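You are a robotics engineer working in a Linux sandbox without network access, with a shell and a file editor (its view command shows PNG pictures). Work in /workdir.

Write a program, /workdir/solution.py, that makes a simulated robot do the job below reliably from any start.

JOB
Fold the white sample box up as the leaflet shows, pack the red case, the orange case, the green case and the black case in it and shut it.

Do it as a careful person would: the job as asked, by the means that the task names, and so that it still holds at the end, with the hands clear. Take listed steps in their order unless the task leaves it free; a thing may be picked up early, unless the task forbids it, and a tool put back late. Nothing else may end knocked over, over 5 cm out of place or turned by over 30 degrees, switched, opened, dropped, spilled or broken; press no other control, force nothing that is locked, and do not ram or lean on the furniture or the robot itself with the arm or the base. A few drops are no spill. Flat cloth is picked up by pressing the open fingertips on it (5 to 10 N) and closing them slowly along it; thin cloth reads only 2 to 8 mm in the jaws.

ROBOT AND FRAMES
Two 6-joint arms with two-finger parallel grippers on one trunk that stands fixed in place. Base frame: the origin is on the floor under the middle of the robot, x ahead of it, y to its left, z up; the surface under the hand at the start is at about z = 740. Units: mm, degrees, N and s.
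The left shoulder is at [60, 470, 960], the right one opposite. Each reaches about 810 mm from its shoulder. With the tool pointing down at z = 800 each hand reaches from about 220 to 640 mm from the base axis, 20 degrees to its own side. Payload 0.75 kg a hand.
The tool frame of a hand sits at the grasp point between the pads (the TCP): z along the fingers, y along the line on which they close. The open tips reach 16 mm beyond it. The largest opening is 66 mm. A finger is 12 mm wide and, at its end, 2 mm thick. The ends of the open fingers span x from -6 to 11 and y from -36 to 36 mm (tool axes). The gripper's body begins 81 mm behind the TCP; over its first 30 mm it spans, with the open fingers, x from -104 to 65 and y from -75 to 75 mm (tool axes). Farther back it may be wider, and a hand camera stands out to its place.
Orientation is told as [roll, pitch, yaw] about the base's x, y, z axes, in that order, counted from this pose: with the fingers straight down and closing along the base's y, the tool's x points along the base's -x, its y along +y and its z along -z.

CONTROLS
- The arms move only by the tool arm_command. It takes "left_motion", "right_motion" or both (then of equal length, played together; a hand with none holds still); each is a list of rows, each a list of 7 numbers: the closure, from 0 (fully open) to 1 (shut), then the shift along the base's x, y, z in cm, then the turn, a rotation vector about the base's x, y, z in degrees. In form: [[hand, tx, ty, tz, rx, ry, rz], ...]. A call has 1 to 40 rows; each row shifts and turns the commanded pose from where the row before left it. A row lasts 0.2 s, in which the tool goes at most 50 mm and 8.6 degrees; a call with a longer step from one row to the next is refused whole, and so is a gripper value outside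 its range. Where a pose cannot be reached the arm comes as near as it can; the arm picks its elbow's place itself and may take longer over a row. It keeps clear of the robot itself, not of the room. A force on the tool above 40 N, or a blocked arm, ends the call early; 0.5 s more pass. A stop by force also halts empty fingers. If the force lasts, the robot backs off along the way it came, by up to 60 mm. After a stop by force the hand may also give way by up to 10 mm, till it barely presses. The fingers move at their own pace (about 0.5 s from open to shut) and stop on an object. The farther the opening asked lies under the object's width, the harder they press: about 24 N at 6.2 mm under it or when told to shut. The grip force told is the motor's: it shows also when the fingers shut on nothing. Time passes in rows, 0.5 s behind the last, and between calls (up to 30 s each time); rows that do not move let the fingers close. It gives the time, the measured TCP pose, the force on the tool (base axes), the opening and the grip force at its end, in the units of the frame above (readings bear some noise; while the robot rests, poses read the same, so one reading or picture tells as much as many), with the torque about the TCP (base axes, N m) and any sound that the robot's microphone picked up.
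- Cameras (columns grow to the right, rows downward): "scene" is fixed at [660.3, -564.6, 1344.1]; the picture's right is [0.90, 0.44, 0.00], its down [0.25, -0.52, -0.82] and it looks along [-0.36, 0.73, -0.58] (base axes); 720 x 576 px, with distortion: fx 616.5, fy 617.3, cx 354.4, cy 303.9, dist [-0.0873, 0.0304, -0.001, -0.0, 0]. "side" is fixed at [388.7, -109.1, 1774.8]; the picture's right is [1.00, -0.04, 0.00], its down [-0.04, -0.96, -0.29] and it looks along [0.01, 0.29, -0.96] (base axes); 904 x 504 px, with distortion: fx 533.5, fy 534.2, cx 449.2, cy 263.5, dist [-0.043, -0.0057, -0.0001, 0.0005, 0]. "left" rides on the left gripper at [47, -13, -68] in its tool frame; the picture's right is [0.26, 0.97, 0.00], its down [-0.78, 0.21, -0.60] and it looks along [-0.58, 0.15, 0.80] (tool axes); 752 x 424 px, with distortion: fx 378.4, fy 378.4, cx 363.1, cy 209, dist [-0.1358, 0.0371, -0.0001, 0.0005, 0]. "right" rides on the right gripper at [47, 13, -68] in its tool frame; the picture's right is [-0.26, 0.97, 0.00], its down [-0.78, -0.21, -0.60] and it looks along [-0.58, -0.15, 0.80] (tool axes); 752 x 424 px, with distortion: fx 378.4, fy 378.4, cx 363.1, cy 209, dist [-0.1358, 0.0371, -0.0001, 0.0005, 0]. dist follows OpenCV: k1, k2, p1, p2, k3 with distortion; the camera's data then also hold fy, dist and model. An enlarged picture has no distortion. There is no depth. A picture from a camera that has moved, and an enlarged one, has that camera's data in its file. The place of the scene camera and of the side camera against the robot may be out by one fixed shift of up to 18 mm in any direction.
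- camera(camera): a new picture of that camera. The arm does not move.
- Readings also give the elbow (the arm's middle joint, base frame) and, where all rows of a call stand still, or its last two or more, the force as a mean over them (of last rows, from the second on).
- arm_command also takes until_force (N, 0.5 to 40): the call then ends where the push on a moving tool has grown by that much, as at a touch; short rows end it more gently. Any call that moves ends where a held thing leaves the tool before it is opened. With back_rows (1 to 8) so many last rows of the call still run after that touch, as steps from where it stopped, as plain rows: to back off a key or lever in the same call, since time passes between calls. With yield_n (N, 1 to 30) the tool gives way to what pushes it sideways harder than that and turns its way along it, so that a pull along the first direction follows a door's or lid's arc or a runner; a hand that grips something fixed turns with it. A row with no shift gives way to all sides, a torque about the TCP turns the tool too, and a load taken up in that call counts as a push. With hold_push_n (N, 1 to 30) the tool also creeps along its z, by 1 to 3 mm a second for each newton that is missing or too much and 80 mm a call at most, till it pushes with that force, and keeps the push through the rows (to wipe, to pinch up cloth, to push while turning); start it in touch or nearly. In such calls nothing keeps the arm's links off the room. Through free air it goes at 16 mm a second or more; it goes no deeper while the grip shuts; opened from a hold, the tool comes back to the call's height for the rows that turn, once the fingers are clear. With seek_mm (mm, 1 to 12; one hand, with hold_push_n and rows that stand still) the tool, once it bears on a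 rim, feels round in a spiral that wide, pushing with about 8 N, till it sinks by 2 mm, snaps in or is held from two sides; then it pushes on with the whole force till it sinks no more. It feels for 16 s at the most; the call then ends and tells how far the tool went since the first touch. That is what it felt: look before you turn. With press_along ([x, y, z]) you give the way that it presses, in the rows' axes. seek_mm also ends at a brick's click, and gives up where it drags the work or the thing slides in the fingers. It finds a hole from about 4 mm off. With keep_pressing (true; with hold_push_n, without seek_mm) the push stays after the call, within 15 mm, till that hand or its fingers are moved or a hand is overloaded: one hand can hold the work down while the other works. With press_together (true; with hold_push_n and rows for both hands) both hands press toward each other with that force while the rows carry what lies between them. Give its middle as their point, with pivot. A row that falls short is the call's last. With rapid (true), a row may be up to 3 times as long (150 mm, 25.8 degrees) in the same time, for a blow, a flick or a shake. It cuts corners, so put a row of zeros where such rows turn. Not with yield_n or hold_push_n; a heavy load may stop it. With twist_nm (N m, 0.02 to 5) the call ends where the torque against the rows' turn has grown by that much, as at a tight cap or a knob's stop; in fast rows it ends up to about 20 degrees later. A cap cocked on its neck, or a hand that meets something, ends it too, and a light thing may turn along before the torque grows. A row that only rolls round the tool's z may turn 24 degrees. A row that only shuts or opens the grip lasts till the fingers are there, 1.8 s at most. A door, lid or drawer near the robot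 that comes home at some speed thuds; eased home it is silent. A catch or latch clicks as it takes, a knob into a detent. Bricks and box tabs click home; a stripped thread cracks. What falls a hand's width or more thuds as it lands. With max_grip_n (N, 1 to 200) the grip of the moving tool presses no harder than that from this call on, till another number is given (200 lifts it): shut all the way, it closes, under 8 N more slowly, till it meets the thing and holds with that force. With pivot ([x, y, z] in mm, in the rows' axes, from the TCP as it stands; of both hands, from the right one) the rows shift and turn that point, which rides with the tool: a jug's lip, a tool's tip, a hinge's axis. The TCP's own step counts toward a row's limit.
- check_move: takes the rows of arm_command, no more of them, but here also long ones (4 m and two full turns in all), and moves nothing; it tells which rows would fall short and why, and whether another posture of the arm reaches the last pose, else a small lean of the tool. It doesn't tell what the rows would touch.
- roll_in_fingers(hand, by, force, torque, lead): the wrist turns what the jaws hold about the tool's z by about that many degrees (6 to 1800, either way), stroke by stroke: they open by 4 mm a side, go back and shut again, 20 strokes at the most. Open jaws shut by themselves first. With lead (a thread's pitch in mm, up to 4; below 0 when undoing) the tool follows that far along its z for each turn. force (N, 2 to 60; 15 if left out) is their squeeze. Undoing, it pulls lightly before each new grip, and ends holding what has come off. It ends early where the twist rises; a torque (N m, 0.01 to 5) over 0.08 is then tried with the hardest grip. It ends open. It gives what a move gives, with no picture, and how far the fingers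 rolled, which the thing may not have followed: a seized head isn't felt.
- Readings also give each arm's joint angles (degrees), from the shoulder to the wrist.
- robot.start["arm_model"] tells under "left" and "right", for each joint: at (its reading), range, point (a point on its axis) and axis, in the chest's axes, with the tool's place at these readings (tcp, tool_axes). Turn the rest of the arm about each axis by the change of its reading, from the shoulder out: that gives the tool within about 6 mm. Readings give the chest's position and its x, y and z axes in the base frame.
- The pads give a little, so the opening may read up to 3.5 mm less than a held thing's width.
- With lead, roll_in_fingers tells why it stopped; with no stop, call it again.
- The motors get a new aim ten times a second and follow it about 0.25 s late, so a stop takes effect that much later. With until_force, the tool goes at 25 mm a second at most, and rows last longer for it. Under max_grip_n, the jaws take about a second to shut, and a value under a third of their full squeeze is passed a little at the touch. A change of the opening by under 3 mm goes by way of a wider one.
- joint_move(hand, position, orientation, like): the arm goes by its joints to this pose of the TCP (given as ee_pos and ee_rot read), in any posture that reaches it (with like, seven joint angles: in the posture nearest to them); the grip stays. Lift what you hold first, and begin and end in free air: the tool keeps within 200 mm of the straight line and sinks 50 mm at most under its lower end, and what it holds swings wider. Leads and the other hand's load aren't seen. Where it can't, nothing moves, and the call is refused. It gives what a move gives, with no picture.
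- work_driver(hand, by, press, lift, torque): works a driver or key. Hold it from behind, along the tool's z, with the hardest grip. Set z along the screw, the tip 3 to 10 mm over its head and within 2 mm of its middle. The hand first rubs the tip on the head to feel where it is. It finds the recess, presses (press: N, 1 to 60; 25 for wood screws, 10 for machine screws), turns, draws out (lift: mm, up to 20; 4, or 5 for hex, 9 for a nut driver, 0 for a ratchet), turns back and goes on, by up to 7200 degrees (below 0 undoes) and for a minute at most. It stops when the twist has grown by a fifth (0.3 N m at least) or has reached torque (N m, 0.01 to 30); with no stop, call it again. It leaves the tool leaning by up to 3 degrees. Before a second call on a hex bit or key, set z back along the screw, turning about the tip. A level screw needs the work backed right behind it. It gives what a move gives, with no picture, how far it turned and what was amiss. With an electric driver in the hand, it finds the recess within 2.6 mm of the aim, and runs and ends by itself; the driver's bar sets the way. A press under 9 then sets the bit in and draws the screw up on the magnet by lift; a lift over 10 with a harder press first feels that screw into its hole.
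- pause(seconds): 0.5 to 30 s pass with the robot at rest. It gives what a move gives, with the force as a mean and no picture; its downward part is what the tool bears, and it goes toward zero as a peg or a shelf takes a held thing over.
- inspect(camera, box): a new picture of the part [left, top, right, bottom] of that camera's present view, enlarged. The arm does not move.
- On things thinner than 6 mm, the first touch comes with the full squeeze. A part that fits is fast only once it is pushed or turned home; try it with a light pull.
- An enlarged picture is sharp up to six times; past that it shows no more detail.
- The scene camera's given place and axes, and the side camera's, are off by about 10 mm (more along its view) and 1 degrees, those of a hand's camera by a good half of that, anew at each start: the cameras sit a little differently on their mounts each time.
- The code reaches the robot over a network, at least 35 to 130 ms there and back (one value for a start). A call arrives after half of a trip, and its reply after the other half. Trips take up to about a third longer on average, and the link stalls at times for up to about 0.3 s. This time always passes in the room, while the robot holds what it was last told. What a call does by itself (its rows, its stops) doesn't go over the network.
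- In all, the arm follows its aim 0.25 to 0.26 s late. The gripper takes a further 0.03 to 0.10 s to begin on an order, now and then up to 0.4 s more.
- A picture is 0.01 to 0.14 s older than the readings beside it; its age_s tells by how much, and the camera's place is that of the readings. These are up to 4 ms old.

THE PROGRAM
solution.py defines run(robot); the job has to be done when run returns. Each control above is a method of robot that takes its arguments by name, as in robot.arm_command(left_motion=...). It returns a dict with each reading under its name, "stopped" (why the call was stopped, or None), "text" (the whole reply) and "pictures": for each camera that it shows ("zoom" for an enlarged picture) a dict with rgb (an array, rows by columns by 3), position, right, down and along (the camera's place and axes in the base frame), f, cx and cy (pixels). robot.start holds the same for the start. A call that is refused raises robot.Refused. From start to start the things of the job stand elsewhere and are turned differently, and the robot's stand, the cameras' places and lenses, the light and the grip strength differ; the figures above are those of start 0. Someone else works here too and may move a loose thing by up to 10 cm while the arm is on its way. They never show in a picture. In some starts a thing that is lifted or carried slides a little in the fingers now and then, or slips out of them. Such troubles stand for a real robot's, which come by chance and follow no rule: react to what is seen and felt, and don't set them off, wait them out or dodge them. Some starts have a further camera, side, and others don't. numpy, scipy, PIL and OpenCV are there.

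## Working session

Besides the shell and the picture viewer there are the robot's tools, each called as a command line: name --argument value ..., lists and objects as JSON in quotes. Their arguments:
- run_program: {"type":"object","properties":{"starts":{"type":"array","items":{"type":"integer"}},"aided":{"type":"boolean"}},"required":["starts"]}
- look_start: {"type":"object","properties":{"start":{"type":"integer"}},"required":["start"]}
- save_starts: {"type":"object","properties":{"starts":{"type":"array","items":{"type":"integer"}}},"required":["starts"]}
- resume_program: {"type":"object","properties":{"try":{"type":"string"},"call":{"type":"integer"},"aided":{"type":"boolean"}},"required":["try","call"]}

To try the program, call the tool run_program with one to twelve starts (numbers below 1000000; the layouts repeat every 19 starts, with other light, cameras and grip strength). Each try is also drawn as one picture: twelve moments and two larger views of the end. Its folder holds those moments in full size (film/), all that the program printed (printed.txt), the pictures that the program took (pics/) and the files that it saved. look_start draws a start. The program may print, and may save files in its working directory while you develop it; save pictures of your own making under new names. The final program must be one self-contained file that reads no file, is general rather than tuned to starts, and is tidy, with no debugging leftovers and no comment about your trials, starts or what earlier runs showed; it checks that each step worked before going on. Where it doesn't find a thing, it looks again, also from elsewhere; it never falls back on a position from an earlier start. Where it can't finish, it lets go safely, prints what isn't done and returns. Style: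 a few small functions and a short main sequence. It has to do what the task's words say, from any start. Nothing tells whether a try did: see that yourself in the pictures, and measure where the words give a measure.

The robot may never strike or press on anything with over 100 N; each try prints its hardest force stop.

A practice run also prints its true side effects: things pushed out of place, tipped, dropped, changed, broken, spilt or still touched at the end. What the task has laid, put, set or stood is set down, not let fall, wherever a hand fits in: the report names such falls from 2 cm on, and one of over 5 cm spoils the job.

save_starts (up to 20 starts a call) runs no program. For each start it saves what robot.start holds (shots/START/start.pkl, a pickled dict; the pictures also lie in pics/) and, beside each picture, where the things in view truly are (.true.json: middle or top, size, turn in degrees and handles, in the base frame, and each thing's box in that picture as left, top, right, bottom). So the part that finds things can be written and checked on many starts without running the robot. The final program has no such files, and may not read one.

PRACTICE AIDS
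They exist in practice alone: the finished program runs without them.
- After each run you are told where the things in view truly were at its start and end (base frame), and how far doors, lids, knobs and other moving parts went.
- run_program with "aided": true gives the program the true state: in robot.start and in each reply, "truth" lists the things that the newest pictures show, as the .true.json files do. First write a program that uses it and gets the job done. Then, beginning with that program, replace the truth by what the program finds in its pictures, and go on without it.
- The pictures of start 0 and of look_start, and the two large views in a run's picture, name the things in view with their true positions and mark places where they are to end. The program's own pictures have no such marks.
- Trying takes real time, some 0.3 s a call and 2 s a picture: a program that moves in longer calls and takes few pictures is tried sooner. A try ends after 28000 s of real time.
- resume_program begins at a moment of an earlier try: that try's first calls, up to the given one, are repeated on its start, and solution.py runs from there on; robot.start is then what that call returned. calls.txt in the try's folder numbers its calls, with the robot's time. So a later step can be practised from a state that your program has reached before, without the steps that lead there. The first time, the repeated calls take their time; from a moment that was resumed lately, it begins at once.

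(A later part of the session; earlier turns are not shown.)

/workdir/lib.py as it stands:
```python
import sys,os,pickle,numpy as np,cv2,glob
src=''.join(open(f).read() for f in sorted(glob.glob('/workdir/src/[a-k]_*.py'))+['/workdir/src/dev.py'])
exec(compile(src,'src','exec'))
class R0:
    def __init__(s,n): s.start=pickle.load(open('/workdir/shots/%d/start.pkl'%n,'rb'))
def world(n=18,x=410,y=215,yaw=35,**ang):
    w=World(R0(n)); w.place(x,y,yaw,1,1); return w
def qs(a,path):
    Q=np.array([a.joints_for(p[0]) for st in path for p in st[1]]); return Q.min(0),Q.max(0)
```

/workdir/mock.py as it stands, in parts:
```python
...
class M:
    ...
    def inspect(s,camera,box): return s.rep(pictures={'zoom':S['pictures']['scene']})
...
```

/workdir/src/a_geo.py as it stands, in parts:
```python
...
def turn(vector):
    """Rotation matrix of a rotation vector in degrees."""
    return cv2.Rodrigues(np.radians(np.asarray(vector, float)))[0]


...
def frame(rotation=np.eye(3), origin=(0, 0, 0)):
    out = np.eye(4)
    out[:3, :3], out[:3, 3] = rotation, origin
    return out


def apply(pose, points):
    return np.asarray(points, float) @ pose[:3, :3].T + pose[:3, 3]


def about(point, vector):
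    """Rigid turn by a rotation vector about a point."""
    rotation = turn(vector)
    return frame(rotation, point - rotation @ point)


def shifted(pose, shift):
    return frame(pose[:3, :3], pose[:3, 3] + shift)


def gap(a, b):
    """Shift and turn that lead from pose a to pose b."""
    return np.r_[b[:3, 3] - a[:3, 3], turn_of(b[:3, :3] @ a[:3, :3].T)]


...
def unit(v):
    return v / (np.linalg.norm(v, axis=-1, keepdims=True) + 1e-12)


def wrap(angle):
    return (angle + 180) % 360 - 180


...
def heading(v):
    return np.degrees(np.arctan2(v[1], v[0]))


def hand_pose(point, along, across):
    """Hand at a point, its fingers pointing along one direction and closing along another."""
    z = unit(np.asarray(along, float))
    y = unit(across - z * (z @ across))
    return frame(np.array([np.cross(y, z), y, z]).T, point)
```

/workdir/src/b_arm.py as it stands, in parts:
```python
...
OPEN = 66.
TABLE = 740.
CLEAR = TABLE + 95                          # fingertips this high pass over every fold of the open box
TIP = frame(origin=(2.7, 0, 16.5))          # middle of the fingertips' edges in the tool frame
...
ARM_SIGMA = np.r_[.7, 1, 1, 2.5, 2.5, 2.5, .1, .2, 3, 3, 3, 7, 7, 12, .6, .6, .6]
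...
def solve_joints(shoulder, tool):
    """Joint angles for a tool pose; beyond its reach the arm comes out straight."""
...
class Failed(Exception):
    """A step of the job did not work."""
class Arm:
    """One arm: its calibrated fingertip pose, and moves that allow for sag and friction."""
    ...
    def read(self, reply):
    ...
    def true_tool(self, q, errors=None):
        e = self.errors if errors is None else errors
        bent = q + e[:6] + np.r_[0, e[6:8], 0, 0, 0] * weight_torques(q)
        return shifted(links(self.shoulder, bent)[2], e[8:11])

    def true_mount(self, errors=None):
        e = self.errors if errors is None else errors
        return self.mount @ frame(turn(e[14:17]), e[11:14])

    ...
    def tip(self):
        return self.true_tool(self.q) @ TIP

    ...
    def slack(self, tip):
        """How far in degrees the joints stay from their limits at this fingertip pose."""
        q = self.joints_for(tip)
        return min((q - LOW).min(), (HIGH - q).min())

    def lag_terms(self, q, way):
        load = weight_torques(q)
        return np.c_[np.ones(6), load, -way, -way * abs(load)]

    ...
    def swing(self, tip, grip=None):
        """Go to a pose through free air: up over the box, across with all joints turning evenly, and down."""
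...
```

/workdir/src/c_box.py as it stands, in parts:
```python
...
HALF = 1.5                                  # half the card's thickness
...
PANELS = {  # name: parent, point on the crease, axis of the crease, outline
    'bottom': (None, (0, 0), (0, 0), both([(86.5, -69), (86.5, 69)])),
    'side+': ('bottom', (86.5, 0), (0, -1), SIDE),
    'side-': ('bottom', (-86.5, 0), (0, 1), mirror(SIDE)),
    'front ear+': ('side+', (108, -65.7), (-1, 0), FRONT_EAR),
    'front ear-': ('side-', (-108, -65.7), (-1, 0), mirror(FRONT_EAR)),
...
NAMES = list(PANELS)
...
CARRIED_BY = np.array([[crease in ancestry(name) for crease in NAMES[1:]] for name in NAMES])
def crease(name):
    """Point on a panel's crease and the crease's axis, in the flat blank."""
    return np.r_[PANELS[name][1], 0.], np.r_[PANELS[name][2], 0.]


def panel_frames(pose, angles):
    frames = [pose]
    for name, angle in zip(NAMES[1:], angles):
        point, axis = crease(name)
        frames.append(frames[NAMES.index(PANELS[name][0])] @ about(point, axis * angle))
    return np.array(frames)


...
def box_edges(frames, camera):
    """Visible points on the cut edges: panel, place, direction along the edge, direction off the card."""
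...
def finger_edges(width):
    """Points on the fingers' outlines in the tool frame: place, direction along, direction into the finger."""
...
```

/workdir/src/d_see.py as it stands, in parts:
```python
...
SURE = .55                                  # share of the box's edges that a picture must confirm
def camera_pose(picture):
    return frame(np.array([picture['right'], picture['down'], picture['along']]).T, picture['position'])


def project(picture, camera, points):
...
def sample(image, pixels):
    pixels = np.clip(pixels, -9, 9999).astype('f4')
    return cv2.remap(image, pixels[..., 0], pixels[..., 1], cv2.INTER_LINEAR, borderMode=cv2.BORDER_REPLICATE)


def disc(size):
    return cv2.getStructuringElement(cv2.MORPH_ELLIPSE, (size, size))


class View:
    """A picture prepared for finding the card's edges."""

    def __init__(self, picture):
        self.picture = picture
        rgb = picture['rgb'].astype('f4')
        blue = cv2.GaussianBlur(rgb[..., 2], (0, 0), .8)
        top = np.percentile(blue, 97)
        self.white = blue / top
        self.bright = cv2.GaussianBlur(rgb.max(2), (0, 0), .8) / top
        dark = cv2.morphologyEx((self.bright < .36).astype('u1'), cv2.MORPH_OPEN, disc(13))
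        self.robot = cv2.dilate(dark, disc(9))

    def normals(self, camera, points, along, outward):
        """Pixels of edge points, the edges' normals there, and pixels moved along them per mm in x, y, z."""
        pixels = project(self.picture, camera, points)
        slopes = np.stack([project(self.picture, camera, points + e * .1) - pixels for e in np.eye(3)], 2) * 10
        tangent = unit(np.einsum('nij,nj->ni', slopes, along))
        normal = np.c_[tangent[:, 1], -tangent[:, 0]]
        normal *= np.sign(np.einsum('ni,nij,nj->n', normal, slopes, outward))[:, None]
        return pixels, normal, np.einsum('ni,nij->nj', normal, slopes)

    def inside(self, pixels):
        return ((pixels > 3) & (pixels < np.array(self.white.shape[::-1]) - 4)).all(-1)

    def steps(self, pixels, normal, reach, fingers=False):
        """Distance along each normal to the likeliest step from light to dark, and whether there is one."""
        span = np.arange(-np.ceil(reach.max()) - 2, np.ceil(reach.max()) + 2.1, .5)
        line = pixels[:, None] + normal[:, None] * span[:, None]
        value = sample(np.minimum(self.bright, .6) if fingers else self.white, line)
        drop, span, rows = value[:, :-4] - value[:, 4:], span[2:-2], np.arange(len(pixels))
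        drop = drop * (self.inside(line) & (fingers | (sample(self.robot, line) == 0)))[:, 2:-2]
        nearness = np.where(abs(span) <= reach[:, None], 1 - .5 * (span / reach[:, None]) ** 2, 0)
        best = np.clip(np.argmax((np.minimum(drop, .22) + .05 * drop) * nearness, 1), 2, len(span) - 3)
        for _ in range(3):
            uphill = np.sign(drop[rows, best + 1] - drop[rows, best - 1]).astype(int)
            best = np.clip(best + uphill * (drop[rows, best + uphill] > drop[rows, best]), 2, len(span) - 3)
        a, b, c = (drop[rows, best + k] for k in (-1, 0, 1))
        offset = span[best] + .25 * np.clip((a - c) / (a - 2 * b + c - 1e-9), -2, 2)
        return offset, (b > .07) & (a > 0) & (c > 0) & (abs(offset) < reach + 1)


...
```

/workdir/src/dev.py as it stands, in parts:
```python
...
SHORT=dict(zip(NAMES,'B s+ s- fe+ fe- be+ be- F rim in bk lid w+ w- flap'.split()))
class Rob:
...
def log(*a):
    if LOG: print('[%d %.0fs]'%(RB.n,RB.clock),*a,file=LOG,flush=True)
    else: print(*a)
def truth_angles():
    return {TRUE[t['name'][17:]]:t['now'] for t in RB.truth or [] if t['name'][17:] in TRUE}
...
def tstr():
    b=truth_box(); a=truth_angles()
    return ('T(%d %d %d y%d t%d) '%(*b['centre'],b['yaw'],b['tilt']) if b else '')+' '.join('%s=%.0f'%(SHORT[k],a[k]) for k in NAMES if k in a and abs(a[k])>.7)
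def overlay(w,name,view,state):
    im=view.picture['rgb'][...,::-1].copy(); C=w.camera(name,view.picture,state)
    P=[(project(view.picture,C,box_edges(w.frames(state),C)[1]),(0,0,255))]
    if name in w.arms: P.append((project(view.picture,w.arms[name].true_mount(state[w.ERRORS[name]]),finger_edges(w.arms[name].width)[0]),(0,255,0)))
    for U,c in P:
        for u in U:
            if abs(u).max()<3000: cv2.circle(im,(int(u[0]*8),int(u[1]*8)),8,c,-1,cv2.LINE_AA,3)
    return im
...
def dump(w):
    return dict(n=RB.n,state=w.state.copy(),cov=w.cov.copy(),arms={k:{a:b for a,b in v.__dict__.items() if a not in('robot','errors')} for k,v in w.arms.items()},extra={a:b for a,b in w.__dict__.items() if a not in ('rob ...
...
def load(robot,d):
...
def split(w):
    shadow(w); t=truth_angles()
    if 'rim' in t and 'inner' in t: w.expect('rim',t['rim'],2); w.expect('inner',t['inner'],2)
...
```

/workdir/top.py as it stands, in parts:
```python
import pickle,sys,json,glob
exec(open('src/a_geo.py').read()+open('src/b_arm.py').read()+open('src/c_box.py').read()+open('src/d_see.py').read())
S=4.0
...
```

View /workdir/v/m.png

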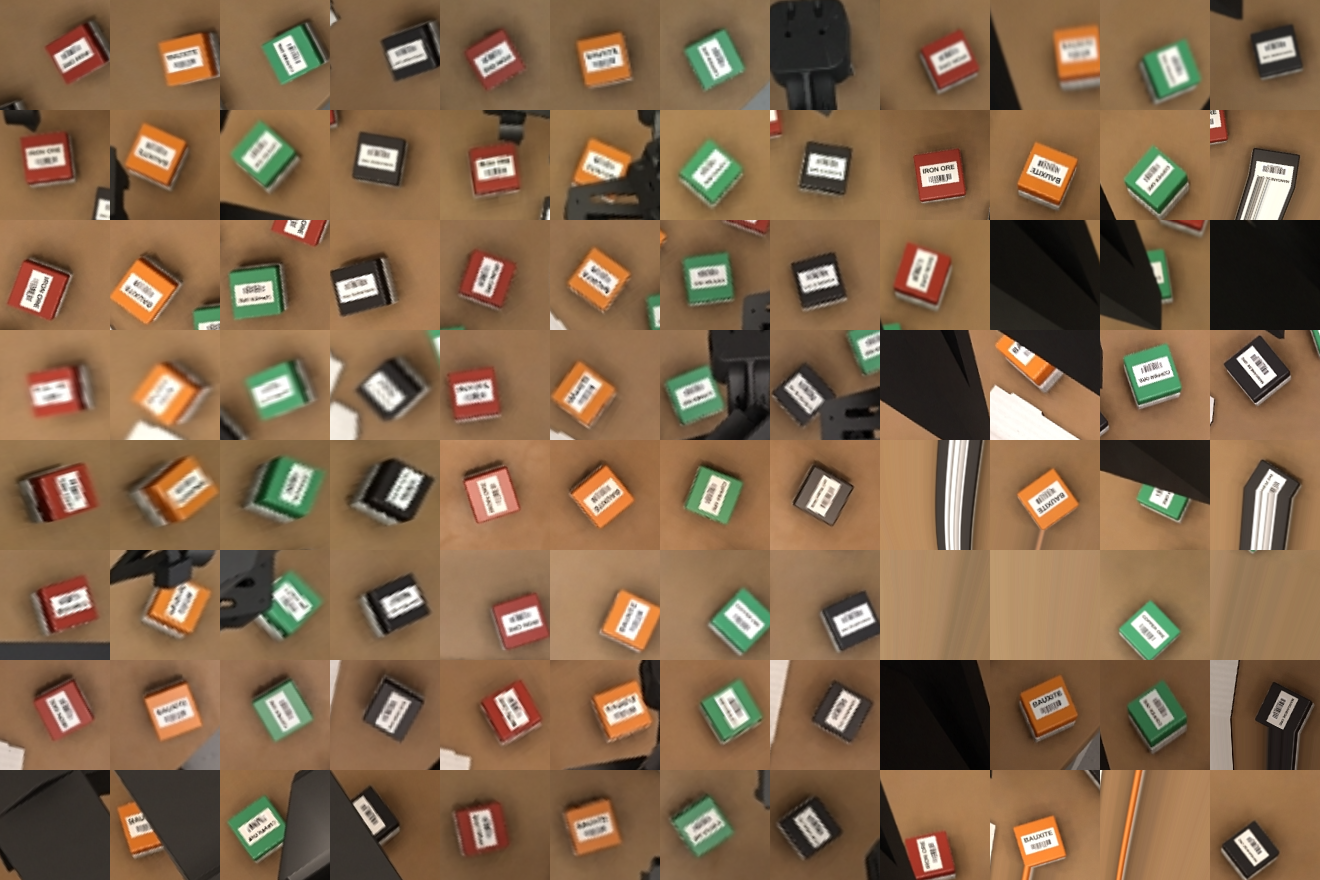

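```bash
cd /workdir && python3 - <<'E'
s=open('src/d_see.py').read()
head=s[:s.index('class View:')]
new='''class View:
    """A picture prepared for finding the card's edges."""

    def __init__(self, name, picture):
        self.name, self.picture = name, picture
        rgb = picture['rgb'].astype('f4')
        blue = cv2.GaussianBlur(rgb[..., 2], (0, 0), .8)
        top = np.percentile(blue, 97)
        self.white = blue / top
        self.bright = cv2.GaussianBlur(rgb.max(2), (0, 0), .8) / top
        dark = cv2.morphologyEx((self.bright < .36).astype('u1'), cv2.MORPH_OPEN, disc(13))
        self.robot = cv2.dilate(dark, disc(9))

    def normals(self, camera, points, along, outward):
        """Pixels of edge points, the edges' normals there, and pixels moved along them per mm in x, y, z."""
        pixels = project(self.picture, camera, points)
        slopes = np.stack([project(self.picture, camera, points + e * .1) - pixels for e in np.eye(3)], 2) * 10
        tangent = unit(np.einsum('nij,nj->ni', slopes, along))
        normal = np.c_[tangent[:, 1], -tangent[:, 0]]
        normal *= np.sign(np.einsum('ni,nij,nj->n', normal, slopes, outward))[:, None]
        return pixels, normal, np.einsum('ni,nij->nj', normal, slopes)

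    def inside(self, pixels):
        return ((pixels > 3) & (pixels < np.array(self.white.shape[::-1]) - 4)).all(-1)

    def clear(self, pixels):
        """Which pixels lie in the picture and off the robot."""
        rows = pixels if pixels.ndim == 3 else np.r_[pixels, [[0, 0]]][None]
        return self.inside(pixels) & (sample(self.robot, rows) == 0).ravel()[:pixels[..., 0].size].reshape(pixels.shape[:-1])

    def steps(self, pixels, normal, reach, fingers=False):
        """Distance along each normal to the likeliest step from light to dark, and its height (0 for none)."""
        span = np.arange(-np.ceil(reach.max()) - 2, np.ceil(reach.max()) + 2.1, .5)
        line = pixels[:, None] + normal[:, None] * span[:, None]
        value = sample(np.minimum(self.bright, .6) if fingers else self.white, line)
        drop, span, rows = value[:, :-4] - value[:, 4:], span[2:-2], np.arange(len(pixels))
        drop = drop * (self.inside(line) if fingers else self.clear(line))[:, 2:-2]
        nearness = np.where(abs(span) <= reach[:, None], 1 - .5 * (span / reach[:, None]) ** 2, 0)
        best = np.clip(np.argmax((np.minimum(drop, .22) + .05 * drop) * nearness, 1), 2, len(span) - 3)
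        for _ in range(3):
            uphill = np.sign(drop[rows, best + 1] - drop[rows, best - 1]).astype(int)
            best = np.clip(best + uphill * (drop[rows, best + uphill] > drop[rows, best]), 2, len(span) - 3)
        a, b, c = (drop[rows, best + k] for k in (-1, 0, 1))
        offset = span[best] + .25 * np.clip((a - c) / (a - 2 * b + c - 1e-9), -2, 2)
        return offset, b * ((b > .07) & (a > 0) & (c > 0) & (abs(offset) < reach + 1))


def level_grid(centre, reach, height, step):
    """Points on a level plane round a centre; rows run along x and columns along y."""
    span = np.arange(-reach, reach + step / 2, step)
    return np.stack(np.meshgrid(centre[0] + span, centre[1] + span, [height], indexing='ij'), -1)[:, :, 0]


def slot(name):
    """Where a crease's angle sits in the state."""
    return 5 + NAMES.index(name)


def carried(owners, creases):
    """Which of these panels turn with any of the creases."""
    return CARRIED_BY[owners][:, [NAMES.index(name) - 1 for name in creases]].any(1)


class World:
    """Joint estimate of the box's pose, its crease angles and the errors of arms and cameras."""
    POSE, ANGLES = slice(0, 6), slice(6, 20)
    ERRORS = {'left': slice(20, 37), 'right': slice(37, 54), 'scene': slice(54, 60), 'side': slice(60, 66)}

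    def __init__(self, robot):
        self.robot = robot
        self.state = np.zeros(66)
        fixed = [12, 12, 20, 1, 1, 1]
        self.cov = np.diag(np.r_[np.zeros(20), ARM_SIGMA, ARM_SIGMA, fixed, fixed] ** 2)
        self.arms = {side: Arm(robot, side, self.state[self.ERRORS[side]]) for side in ('left', 'right')}
        self.misses = {name: 0 for name in ('scene', 'side') if name in robot.start['pictures']}
        self.calibrated, self.table = [], None

    def box(self, state=None):
        s = self.state if state is None else state
        return frame(turn(Z * s[5]), s[:3])

    def frames(self, state=None):
        s = self.state if state is None else state
        return panel_frames(self.box(s), s[self.ANGLES])

    def corners(self):
        return np.concatenate([apply(pose, np.c_[outline, np.zeros(len(outline))])
                               for pose, (*_, outline) in zip(self.frames(), PANELS.values())])

    def angle(self, name):
        return self.state[slot(name)]

    def expect(self, name, angle, sigma):
        k = slot(name)
        self.state[k], self.cov[k], self.cov[:, k] = angle, 0, 0
        self.cov[k, k] = sigma ** 2

    def doubt(self, sigma, *names):
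        for name in names:
            self.expect(name, self.angle(name), sigma)

    def loosen(self, shift, spin):
        """Allow for the box having slid on the table."""
        self.cov[[0, 1, 5], [0, 1, 5]] += np.array([shift, shift, spin]) ** 2
        k = 6 + np.flatnonzero(CARRIED_BY[1:] @ (abs(self.state[self.ANGLES]) > 3))
        self.cov[k, k] += 1.2 ** 2

    def place(self, x, y, yaw):
        self.state[self.POSE] = x, y, TABLE + HALF, 0, 0, yaw

    def view(self, name, points=None, margin=0.):
        """A new picture; from a fixed camera, an enlarged one of the place round these points."""
        if name in self.arms:
            k = np.arange(66)[self.ERRORS[name]][:11]
            self.cov[k, k] += np.r_[.03, .03, .03, .08, .08, .08, 0, 0, .3, .3, .3] ** 2
        elif points is not None:
            whole = self.robot.start['pictures'][name]
            size = np.array(whole['rgb'].shape[1::-1])
            around = np.concatenate([points + margin * way for way in (X, -X, Y, -Y)])
            pixels = np.clip(project(whole, self.camera(name, whole), around), 0, size)
            half = size * np.clip(np.ptp(pixels, axis=0) / size / 2, .09, .5).max()
            middle = np.clip((pixels.min(0) + pixels.max(0)) / 2, half, size - half)
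            part = [int(round(v)) for v in np.r_[middle - half, middle + half]]
            return View(name, self.robot.inspect(camera=name, box=part)['pictures']['zoom'])
        return View(name, self.robot.camera(camera=name)['pictures'][name])

    def camera(self, name, picture, state=None):
        errors = (self.state if state is None else state)[self.ERRORS[name]]
        if name not in self.arms:
            return camera_pose(picture) @ frame(turn(errors[3:]), errors[:3])
        arm = self.arms[name]
        q = solve_joints(arm.shoulder, camera_pose(picture) @ np.linalg.inv(arm.mount))
        return arm.true_tool(q, errors) @ arm.true_mount(errors)

    def pixels(self, view, points):
        return project(view.picture, self.camera(view.name, view.picture), points)

    def pose_slopes(self, pose_of, part):
        """How a pose shifts and turns with each number of one part of the state."""
        pose, slopes = pose_of(self.state), np.zeros((6, 66))
        for k in range(66)[part]:
            slopes[:, k] = gap(pose, pose_of(self.state + .05 * (np.arange(66) == k))) / .05
        return slopes

    @staticmethod
    def rigid_rows(slope, points, centre):
        return np.c_[slope, np.radians(np.cross(points - centre, slope))]

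    def card_rows(self, view, state, camera, slopes):
        """Pixels and normals of the visible card edges, and how they move with the state."""
        frames = self.frames(state)
        owners, points, along, outward = box_edges(frames, camera)
        pixels, normal, slope = view.normals(camera, points, along, outward)
        rows = -self.rigid_rows(slope, points, camera[:3, 3]) @ slopes
        rows[:, self.POSE] = self.rigid_rows(slope, points, state[:3])
        for k, panel in enumerate(NAMES[1:]):
            point, axis = crease(panel)
            moment = np.radians(np.cross(points - apply(frames[k + 1], point), slope))
            rows[:, 6 + k] = moment @ frames[k + 1][:3, :3] @ axis * CARRIED_BY[owners, k]
        keep = view.clear(pixels)
        return pixels[keep], normal[keep], rows[keep], owners[keep]

    def finger_rows(self, view, state, mount, slopes):
        points, along, inward = finger_edges(self.arms[view.name].width)
        pixels, normal, slope = view.normals(mount, points, along, inward)
        rows, keep = -self.rigid_rows(slope, points, mount[:3, 3]) @ slopes, view.inside(pixels)
        return pixels[keep], normal[keep], rows[keep], np.zeros(keep.sum(), int)

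    def fit(self, view, state, widest, skip=(), fingers=False):
        """Pull the estimate onto the edges in a picture; gives state, covariance, and hit and panel per edge point."""
        def camera(s):
            return self.arms[view.name].true_mount(s[part]) if fingers else self.camera(view.name, view.picture, s)

        part = self.ERRORS[view.name]
        slopes = self.pose_slopes(camera, part)
        for limit in [r for r in (45, 45, 30, 30, 20, 20, 14, 10, 7, 5, 3, 3) if r <= widest]:
            edges = (self.finger_rows if fingers else self.card_rows)(view, state, camera(state), slopes)
            pixels, normal, rows, owners = (values[~carried(edges[3], skip)] for values in edges)
            if len(pixels) < 12:
                return self.state.copy(), self.cov, np.zeros(0, bool), np.zeros(0, int)
            reach = np.minimum(3 + 2.5 * np.sqrt(np.einsum('ij,ij->i', rows @ self.cov, rows)), limit)
            offset, height = view.steps(pixels, normal, reach, fingers)
            target, miss = offset + rows @ (state - self.state), offset * .5
            for _ in range(4):
                weight = (height > 0) / (1 + (miss / (reach / 4)) ** 2) / (1 + reach / 3) ** 2
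                cov = np.linalg.solve(np.eye(66) + self.cov @ ((rows.T * weight) @ rows), self.cov)
                change = cov @ (rows.T @ (weight * target))
                miss = target - rows @ change
            state = self.state + change
        return state, (cov + cov.T) / 2, (height > 0) & (abs(miss) < 1.3), owners

    def search(self, view, shift, spin, skip):
        """The few poses of the box, this near to the present one, whose edges best match the picture."""
        camera, step = self.camera(view.name, view.picture), 3 if shift < 60 else 5
        owners, points, _, outward = box_edges(self.frames(), camera)
        chosen, eye, count = np.flatnonzero(~carried(owners, skip))[::step - 1], camera[:3, 3], int(shift / step)
        grid = level_grid(self.state, shift + 350, TABLE + 3, step)
        pixels = self.pixels(view, grid)
        white = np.where(view.clear(pixels), sample(view.white, pixels), np.float32('nan'))
        windows, found = np.lib.stride_tricks.sliding_window_view(white, (2 * count + 1,) * 2), []
        for yaw in np.arange(-spin, spin + 1, 2.5):
            sides = []
            for probe in (-step - .5, step + .5):
                rays = apply(about(self.state[:3], Z * yaw), points[chosen] + outward[chosen] * probe) - eye
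                cells = (eye + rays * (TABLE + 3 - eye[2]) / rays[:, 2:] - grid[0, 0])[:, :2] / step - count
                sides.append(windows[tuple(np.clip(cells.round(), 0, len(windows) - 1).astype(int).T)])
            score = np.nansum(np.clip(sides[0] - sides[1], 0, .25) - .08, 0)
            found.append((score.max(), yaw, *(np.array(divmod(score.argmax(), len(score))) - count) * step))
        peaks = sorted(f for k, f in enumerate(found) if f == max(found[max(k - 2, 0):k + 3]))[-3:]
        return [self.state + np.r_[x, y, 0, 0, 0, yaw, np.zeros(60)]
                for score, yaw, x, y in peaks if score >= min(peaks[-1][0], .7 * peaks[-1][0])]

    def likeliest(self, view, state, guesses):
        """The two guesses at some crease angles whose edges show best in the picture."""
        camera, scores = self.camera(view.name, view.picture, state), []
        for guess in guesses:
            owners, *edges = box_edges(self.frames(self.guessed(state, guess)), camera)
            pixels, normal, _ = view.normals(camera, *edges)
            keep = carried(owners, guess) & view.clear(pixels)
            heights = view.steps(pixels[keep], normal[keep], np.full(keep.sum(), 2.5))[1] if keep.any() else 0
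            scores.append(np.sum(np.minimum(heights, .25) - .06))
        peaks = [k for k in np.argsort(scores) if scores[k] == max(scores[max(k - 2, 0):k + 3])]
        return [guesses[k] for k in peaks[-2:]]

    @staticmethod
    def guessed(state, guess):
        out = state.copy()
        out[[slot(name) for name in guess]] = list(guess.values())
        return out

    def look(self, view, guesses=({},), shift=0, spin=0, widest=14):
        """Update the estimate from a picture, seeking the box this far round its place and trying guesses at some
        crease angles. Tells whether its edges were found."""
        before, fits, loose = (self.state.copy(), self.cov.copy()), [], guesses[0]
        if shift:
            self.loosen(shift / 2, spin / 2)
        starts = self.search(view, shift, spin, loose) if shift else [before[0]]
        if loose:
            poses = [self.fit(view, start, widest, loose) for start in starts]
            starts = [max(poses, key=lambda fit: fit[2].sum() - .5 * len(fit[2]))[0]]
        for guess in self.likeliest(view, starts[0], guesses) if loose else guesses:
            for panel, angle in guess.items():
                self.expect(panel, angle, 5)
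            for start in starts:
                state, cov, hits, owners = self.fit(view, self.guessed(start, guess), widest)
                own = hits[carried(owners, loose)] if loose else hits
                share = min(hits.sum() / max(len(hits), 40 + shift), own.sum() / max(len(own), 24) + .15)
                fits.append((hits.sum() - .5 * len(hits) + 30 * (share > SURE), share, state, cov))
        _, share, state, cov = max(fits, key=lambda fit: fit[0])
        DEBUG(self, view, state, share)  #D
        self.state[:], self.cov = (state, cov) if share > SURE else before
        return share > SURE

    def aim(self, arm, point, distance=250., spin=0., lean=(0, 0)):
        """Point a hand's camera at a point, leaning the hand outward as far as its reach needs."""
        outward, poses = turn(Z * heading(point - arm.shoulder)), []
        for far in np.arange(0, 1.5, .25):
            pose = hand_pose(Z * 0, outward @ [lean[0] + far * .7, lean[1], -1], outward @ turn(Z * spin / (1 + far)) @ Y)
            poses.append(arm.viewing(pose, point, distance + 60 * far))
        arm.swing(max(poses, key=lambda pose: min(arm.slack(pose), 2)), OPEN)

    def calibrate(self, arm):
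        """Learn where a hand and its camera truly are by looking at the box from several sides."""
        views, good = [(270, 0, (0, 0)), (220, 50, (.1, .5)), (220, -50, (.1, -.5)), (200, 0, (-.2, 0)), (200, 90, (.6, 0))], 0
        for distance, spin, lean in views:
            self.aim(arm, apply(self.box(), (0, -10, 0)), distance, spin, lean)
            view = self.view(arm.side)
            if not good:
                state, cov, hits, _ = self.fit(view, self.state.copy(), 45, fingers=True)
                if hits.sum() > .45 * max(len(hits), 30):
                    self.state[:], self.cov = state, cov
            good += good and self.look(view, widest=45) or self.look(view, shift=57, spin=12, widest=45) or \\
                self.look(view, shift=140, spin=30, widest=45)
        log('calibrated', good, arm.errors)  #D
        if good < 3:
            raise Failed(f'the {arm.side} camera did not find the box')
        self.calibrated.append(arm)

    def track(self, arm, guesses=({},), shift=27, spin=12):
        """Find the box anew after touching it: with a fixed camera if one sees it, and then with the hand's."""
        middle = np.r_[np.mean([PANELS[name][1] for name in guesses[0]] or [(0, 0)], 0) * .8, 15]
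        for patience, turned in ((2, 0), (9, 40), (9, -40)):
            for name in sorted(self.misses, key=self.misses.get):
                if self.misses[name] < patience:
                    if self.look(self.view(name, self.corners(), shift), guesses, shift, spin):
                        self.misses[name] = 0
                        self.look(self.view(arm.side), widest=20)
                        return
                    self.misses[name] += 1
            self.aim(arm, apply(self.box(), middle), 225 + shift, turned)
            if self.look(self.view(arm.side), guesses, shift, spin, 20):
                return
            shift, spin = 130, 45
        raise Failed('the box was lost from sight')


# ---------------------------------------------------------------- the table and the cases
CASE = np.array([23., 23., 17.])            # half width, half length and height
COLOURS = {'red': (.62, .19, .19), 'orange': (.58, .31, .11), 'green': (.17, .50, .33), 'black': (.33, .33, .34)}
WORKSPACE = np.array([450., 0., TABLE])


def cases_in(world, view, centre=WORKSPACE, reach=560, top=TABLE + CASE[2]):
    """The cases in a picture, found by their white labels: colour -> pose on the table."""
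    grid, found = level_grid(centre, reach, top, 1.), {}
    pixels = world.pixels(view, grid)
    rgb = sample(view.picture['rgb'], pixels).astype('f4') * view.inside(pixels)[..., None]
    pale = cv2.morphologyEx(rgb.min(2), cv2.MORPH_CLOSE, disc(3))
    for level in np.linspace(.4, .85, 10) * pale.max():
        for outline in cv2.findContours((pale > level).astype('u1'), cv2.RETR_LIST, cv2.CHAIN_APPROX_SIMPLE)[0]:
            (column, row), sides, angle = cv2.minAreaRect(outline)
            misfit = np.hypot(max(sides) - LABEL[0], min(sides) - LABEL[1])
            if misfit > 7 or cv2.contourArea(cv2.convexHull(outline)) < .82 * np.prod(sides):
                continue
            pose = frame(turn(Z * (90 * (sides[0] > sides[1]) - angle)), grid[0, 0] * [1, 1, 0] + [row, column, TABLE])
            ring, label = (apply(pose, [(x, y * s, 0) for x in np.linspace(-14, 14, 8) for s in (-1, 1)]) for y in (17, 8))
            ring, label = (sample(rgb, (points - grid[0, 0])[None, :, 1::-1])[0] for points in (ring, label))
            white = np.percentile(label, 70, axis=0) + 1
            paint = np.median(ring, 0) / white
            colour = min(COLOURS, key=lambda name: np.linalg.norm(unit(paint - paint.min() * .5) - unit(np.array(COLOURS[name]) - min(COLOURS[name]) * .5)))
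            colour = 'black' if paint.max() < .42 and np.ptp(paint) < .12 else colour
            misfit += 25 * (ring / white).std(0).mean() + 20 * max(paint.min() - .45, 0)
            if misfit < found.get(colour, (8,))[0] and paint.min() < .65 and (colour != 'black' or paint.max() < .55):
                found[colour] = misfit, pose
    return {colour: pose for colour, (_, pose) in found.items()}


LABEL = (34., 22.)


def open_table(world, view):
    """Which points of a grid over the workspace show the bare table, told by the colour round the box."""
    pixels = world.pixels(view, level_grid(WORKSPACE, 600, TABLE, 5.))
    rgb = sample(view.picture['rgb'], pixels).astype('f4') + 1
    tint = rgb / rgb.sum(2, keepdims=True) - 1 / 3
    near = world.pixels(view, apply(world.box(), [(x, y, 0) for x in (-155, 155) for y in range(-150, 260, 10)]))
    near = sample(view.picture['rgb'], near[None])[0][view.clear(near)].astype('f4') + 1
    if len(near) < 20:
        return np.zeros(rgb.shape[:2], bool)
    usual = np.median(near / near.sum(1, keepdims=True), 0) - 1 / 3
    strength = np.clip(tint @ usual / (usual @ usual + 1e-6), .55, 1.4)[..., None]
    return view.inside(pixels) & (np.linalg.norm(tint - strength * usual, axis=2) < .035) & \\
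        (rgb.sum(2) > .4 * np.median(near.sum(1)))
'''
open('src/d_see.py','w').write(head+new)
s=open('src/b_arm.py').read()
s=s.replace('''    def lag_terms(self''','''    def viewing(self, pose, point, distance):
        """The pose, shifted so that the hand's camera sees a point from this far, just beyond the fingertips."""
        camera = pose @ np.linalg.inv(TIP) @ self.true_mount()
        pose = shifted(pose, point - camera[:3, 3] - distance * unit(camera[:3, 2] - .25 * camera[:3, 1]))
        return shifted(pose, Z * max(CLEAR - pose[2, 3], 0))

    def lag_terms(self''')
open('src/b_arm.py','w').write(s)
s=open('src/dev.py').read()
open('src_bak1/dev2.py','w').write(s)
s=s[:s.index('def overlay(')]+'''def overlay(w,view,state):
    im=view.picture['rgb'][...,::-1].copy(); C=w.camera(view.name,view.picture,state)
    for u in project(view.picture,C,box_edges(w.frames(state),C)[1]):
        if abs(u).max()<3000: cv2.circle(im,(int(u[0]*8),int(u[1]*8)),8,(0,0,255),-1,cv2.LINE_AA,3)
    return im
def DEBUG(w,view,state,share):
    global LASTLOOK
    LASTLOOK=view,state,share
    if RB is None: return
    t=truth_angles(); bad=' '.join('%s~%.0f'%(SHORT[k],state[slot(k)]) for k in t if abs(state[slot(k)]-t[k])>5)
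    log('look',view.name,'%.2f'%share,'E(%.0f %.0f y%.0f)'%tuple(state[[0,1,5]]),bad,'|',tstr())
    os.makedirs('dbg',exist_ok=True); cv2.imwrite('dbg/%03d_%s.jpg'%(RB.n,view.name),overlay(w,view,state))
    if share<=SURE or bad: pickle.dump((w.state,w.cov,view.name,view.picture),open('dbg/%03d.pkl'%RB.n,'wb'))
def where(w,a,tag=''):
    B=np.linalg.inv(w.box()); log(tag,'tip',apply(B,a.tip[:3,3]),'err',B[:3,:3]@gap(a.true_tool(a.goal)@TIP,a.tip)[:3],'f',a.force.round(),'w',a.width,a.squeeze)
def snap(w,tag='',centre=(0,-40,30),r=110):
    v=w.view('scene',apply(w.box(),[centre]),r); os.makedirs('dbg',exist_ok=True); cv2.imwrite('dbg/%03d_z%s.jpg'%(RB.n,tag),v.picture['rgb'][...,::-1]); log('snap',tag,tstr())
def variant():
    m=re.search(r'start(\\d+)',os.getcwd()); return int(m[1])//19 if m else 0
if 'run' in globals(): job=run
def run(robot):
    global RB,LOG
    RB=Rob(robot); LOG=open('log.txt','w')
    try: job(RB); log('END')
    except Exception: log("ERR "+" ".join(traceback.format_exc().split("\\n")[-7:])[-500:])
'''
open('src/dev.py','w').write(s)
E
cat > t3.py <<'E'
from lib import *
import time,json
for n in range(19):
    r=R0(n); w=World(r); th=json.load(open('shots/%d/pics/000_scene.true.json'%n))['things']+json.load(open('shots/%d/pics/000_side.true.json'%n))['things']
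    b=[t for t in th if t['name']=='white sample box'][0]; C=list({tuple(t['centre']):t for t in th if t['name']=='case'}.values()); line=''
    for cam in ('scene','side'):
        w=World(r); w.place(430,150,0); v=View(cam,r.start['pictures'][cam]); t=time.time(); ok=w.look(v,shift=260,spin=180); t=time.time()-t
        st=LASTLOOK=globals().get('LASTLOOK') or sys.modules['lib'].LASTLOOK
        st=sys.modules['lib'].LASTLOOK
        line+=' %s %.2f %s %.1fs'%(cam,st[2],np.r_[st[1][:2]-b['centre'][:2],wrap(st[1][5]-b['yaw'])].round().astype(int),t)
        off=(w.state[:2]-b['centre'][:2])*ok; t=time.time(); F=cases_in(w,v); t=time.time()-t
        for c,p in F.items():
            k=min(C,key=lambda k:np.linalg.norm(p[:2,3]-off-k['centre'][:2])); line+=' %s:%.0f/%.0f'%(c[0],np.linalg.norm(p[:2,3]-off-k['centre'][:2]),wrap(4*(heading(p[:,0])-k['yaw']))/4)
    print(n,line,'%.1f'%t)
E
python3 t3.py
```

```text
0  scene 0.91 [ -9 -11   1] 5.5s o:4/1 g:6/-0 r:5/0 b:4/0 side 0.92 [-12  -4   0] 3.6s o:1/-1 r:1/0 g:2/-0 0.8
1  scene 0.88 [-4 10  1] 3.4s o:4/2 r:3/0 b:4/-0 g:3/-1 side 0.78 [-12   2   1] 3.4s g:6/-1 r:7/1 b:9/-0 o:8/0 0.8
2  scene 0.92 [-9 -1  0] 3.4s r:3/-0 b:3/-1 o:3/-0 g:4/-0 side 0.92 [-2 -7  0] 3.8s r:1/-1 b:1/-1 0.9
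3  scene 0.91 [ 6 -1 -1] 4.1s o:4/0 b:6/0 r:4/-1 g:4/-2 side 0.92 [-15   9   0] 3.8s o:2/0 b:3/3 r:2/-1 g:2/0 1.0
4  scene 0.92 [-9 12  0] 3.5s b:1/1 r:2/-1 o:1/0 g:1/-0 side 0.93 [-9  4  0] 3.6s b:3/2 r:3/-1 o:2/1 g:3/-0 0.8
5  scene 0.91 [-6 -7  0] 3.3s o:1/-0 b:2/-0 g:2/0 side 0.81 [ 0 -8  0] 3.5s r:2/-1 b:3/-1 g:3/-1 o:2/1 0.8
6  scene 0.93 [-6  1 -1] 2.7s g:4/1 r:2/2 o:2/-0 b:3/-2 side 0.92 [-1 14  0] 2.6s g:1/1 r:1/1 o:1/-1 b:1/-0 0.7
7  scene 0.86 [-19   3   0] 2.8s b:2/0 r:2/0 o:2/1 g:3/-0 side 0.92 [-10   8   0] 2.8s r:1/-0 o:1/0 g:1/-0 b:1/-1 0.6
8  scene 0.84 [14  6  0] 2.6s o:2/0 b:2/1 r:1/-0 g:2/-0 side 0.78 [ 0  8 -1] 2.6s b:1/0 r:1/-2 o:1/0 g:1/-0 0.7
9  scene 0.92 [ 9 -1 -1] 2.8s r:4/-1 b:2/0 o:2/-1 g:3/-1 side 0.87 [  7 -17  -1] 3.0s r:2/0 b:1/0 o:1/-1 g:2/-1 0.5
10  scene 0.92 [23  1  0] 2.5s g:3/0 b:3/-1 o:3/1 r:2/-1 side 0.92 [12 -8 -1] 2.5s g:4/-0 b:3/-1 o:3/-0 r:3/-1 0.7
11  scene 0.92 [  8 -12   0] 2.6s o:3/-3 r:2/-1 b:2/-0 g:2/-0 side 0.93 [-7 -9  0] 2.4s r:2/-0 g:2/-2 0.6
12  scene 0.91 [-4 -5  0] 2.5s o:2/1 b:1/1 r:1/1 g:1/0 side 0.89 [-10 -14   0] 2.9s b:0/-0 o:1/0 g:1/0 0.7
13  scene 0.93 [-4  1  0] 2.4s g:1/-0 o:2/-1 b:1/0 r:0/-1 side 0.92 [ 7 -3 -1] 2.4s o:6/-1 b:5/0 g:5/-1 0.5
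14  scene 0.93 [-4 -4 -1] 2.7s o:3/-2 g:3/-1 r:3/0 b:3/0 side 0.91 [-13  -9   0] 2.5s o:1/-2 g:2/1 r:1/0 0.8
15  scene 0.93 [ -1 -15   0] 2.7s g:1/-1 b:0/-0 r:1/-1 o:1/-0 side 0.89 [ -7 -11  -1] 2.9s g:5/-1 o:4/-2 b:5/-1 r:5/-1 0.6
16  scene 0.92 [ 2 -7 -1] 2.6s r:1/-1 b:1/-0 o:2/-0 side 0.86 [  8 -18   0] 3.3s r:1/-0 o:1/-0 b:0/-0 g:2/-0 0.7
17  scene 0.93 [-18  26   1] 3.0s g:8/1 side 0.92 [-2  7  0] 3.3s b:1/0 r:0/-0 o:1/-0 g:1/0 0.7
18  scene 0.93 [ 17 -11   1] 3.2s g:3/0 r:2/0 o:2/1 b:2/0 side 0.93 [9 7 0] 2.7s r:1/-1 o:1/1 b:1/-0 g:2/0 0.8
```

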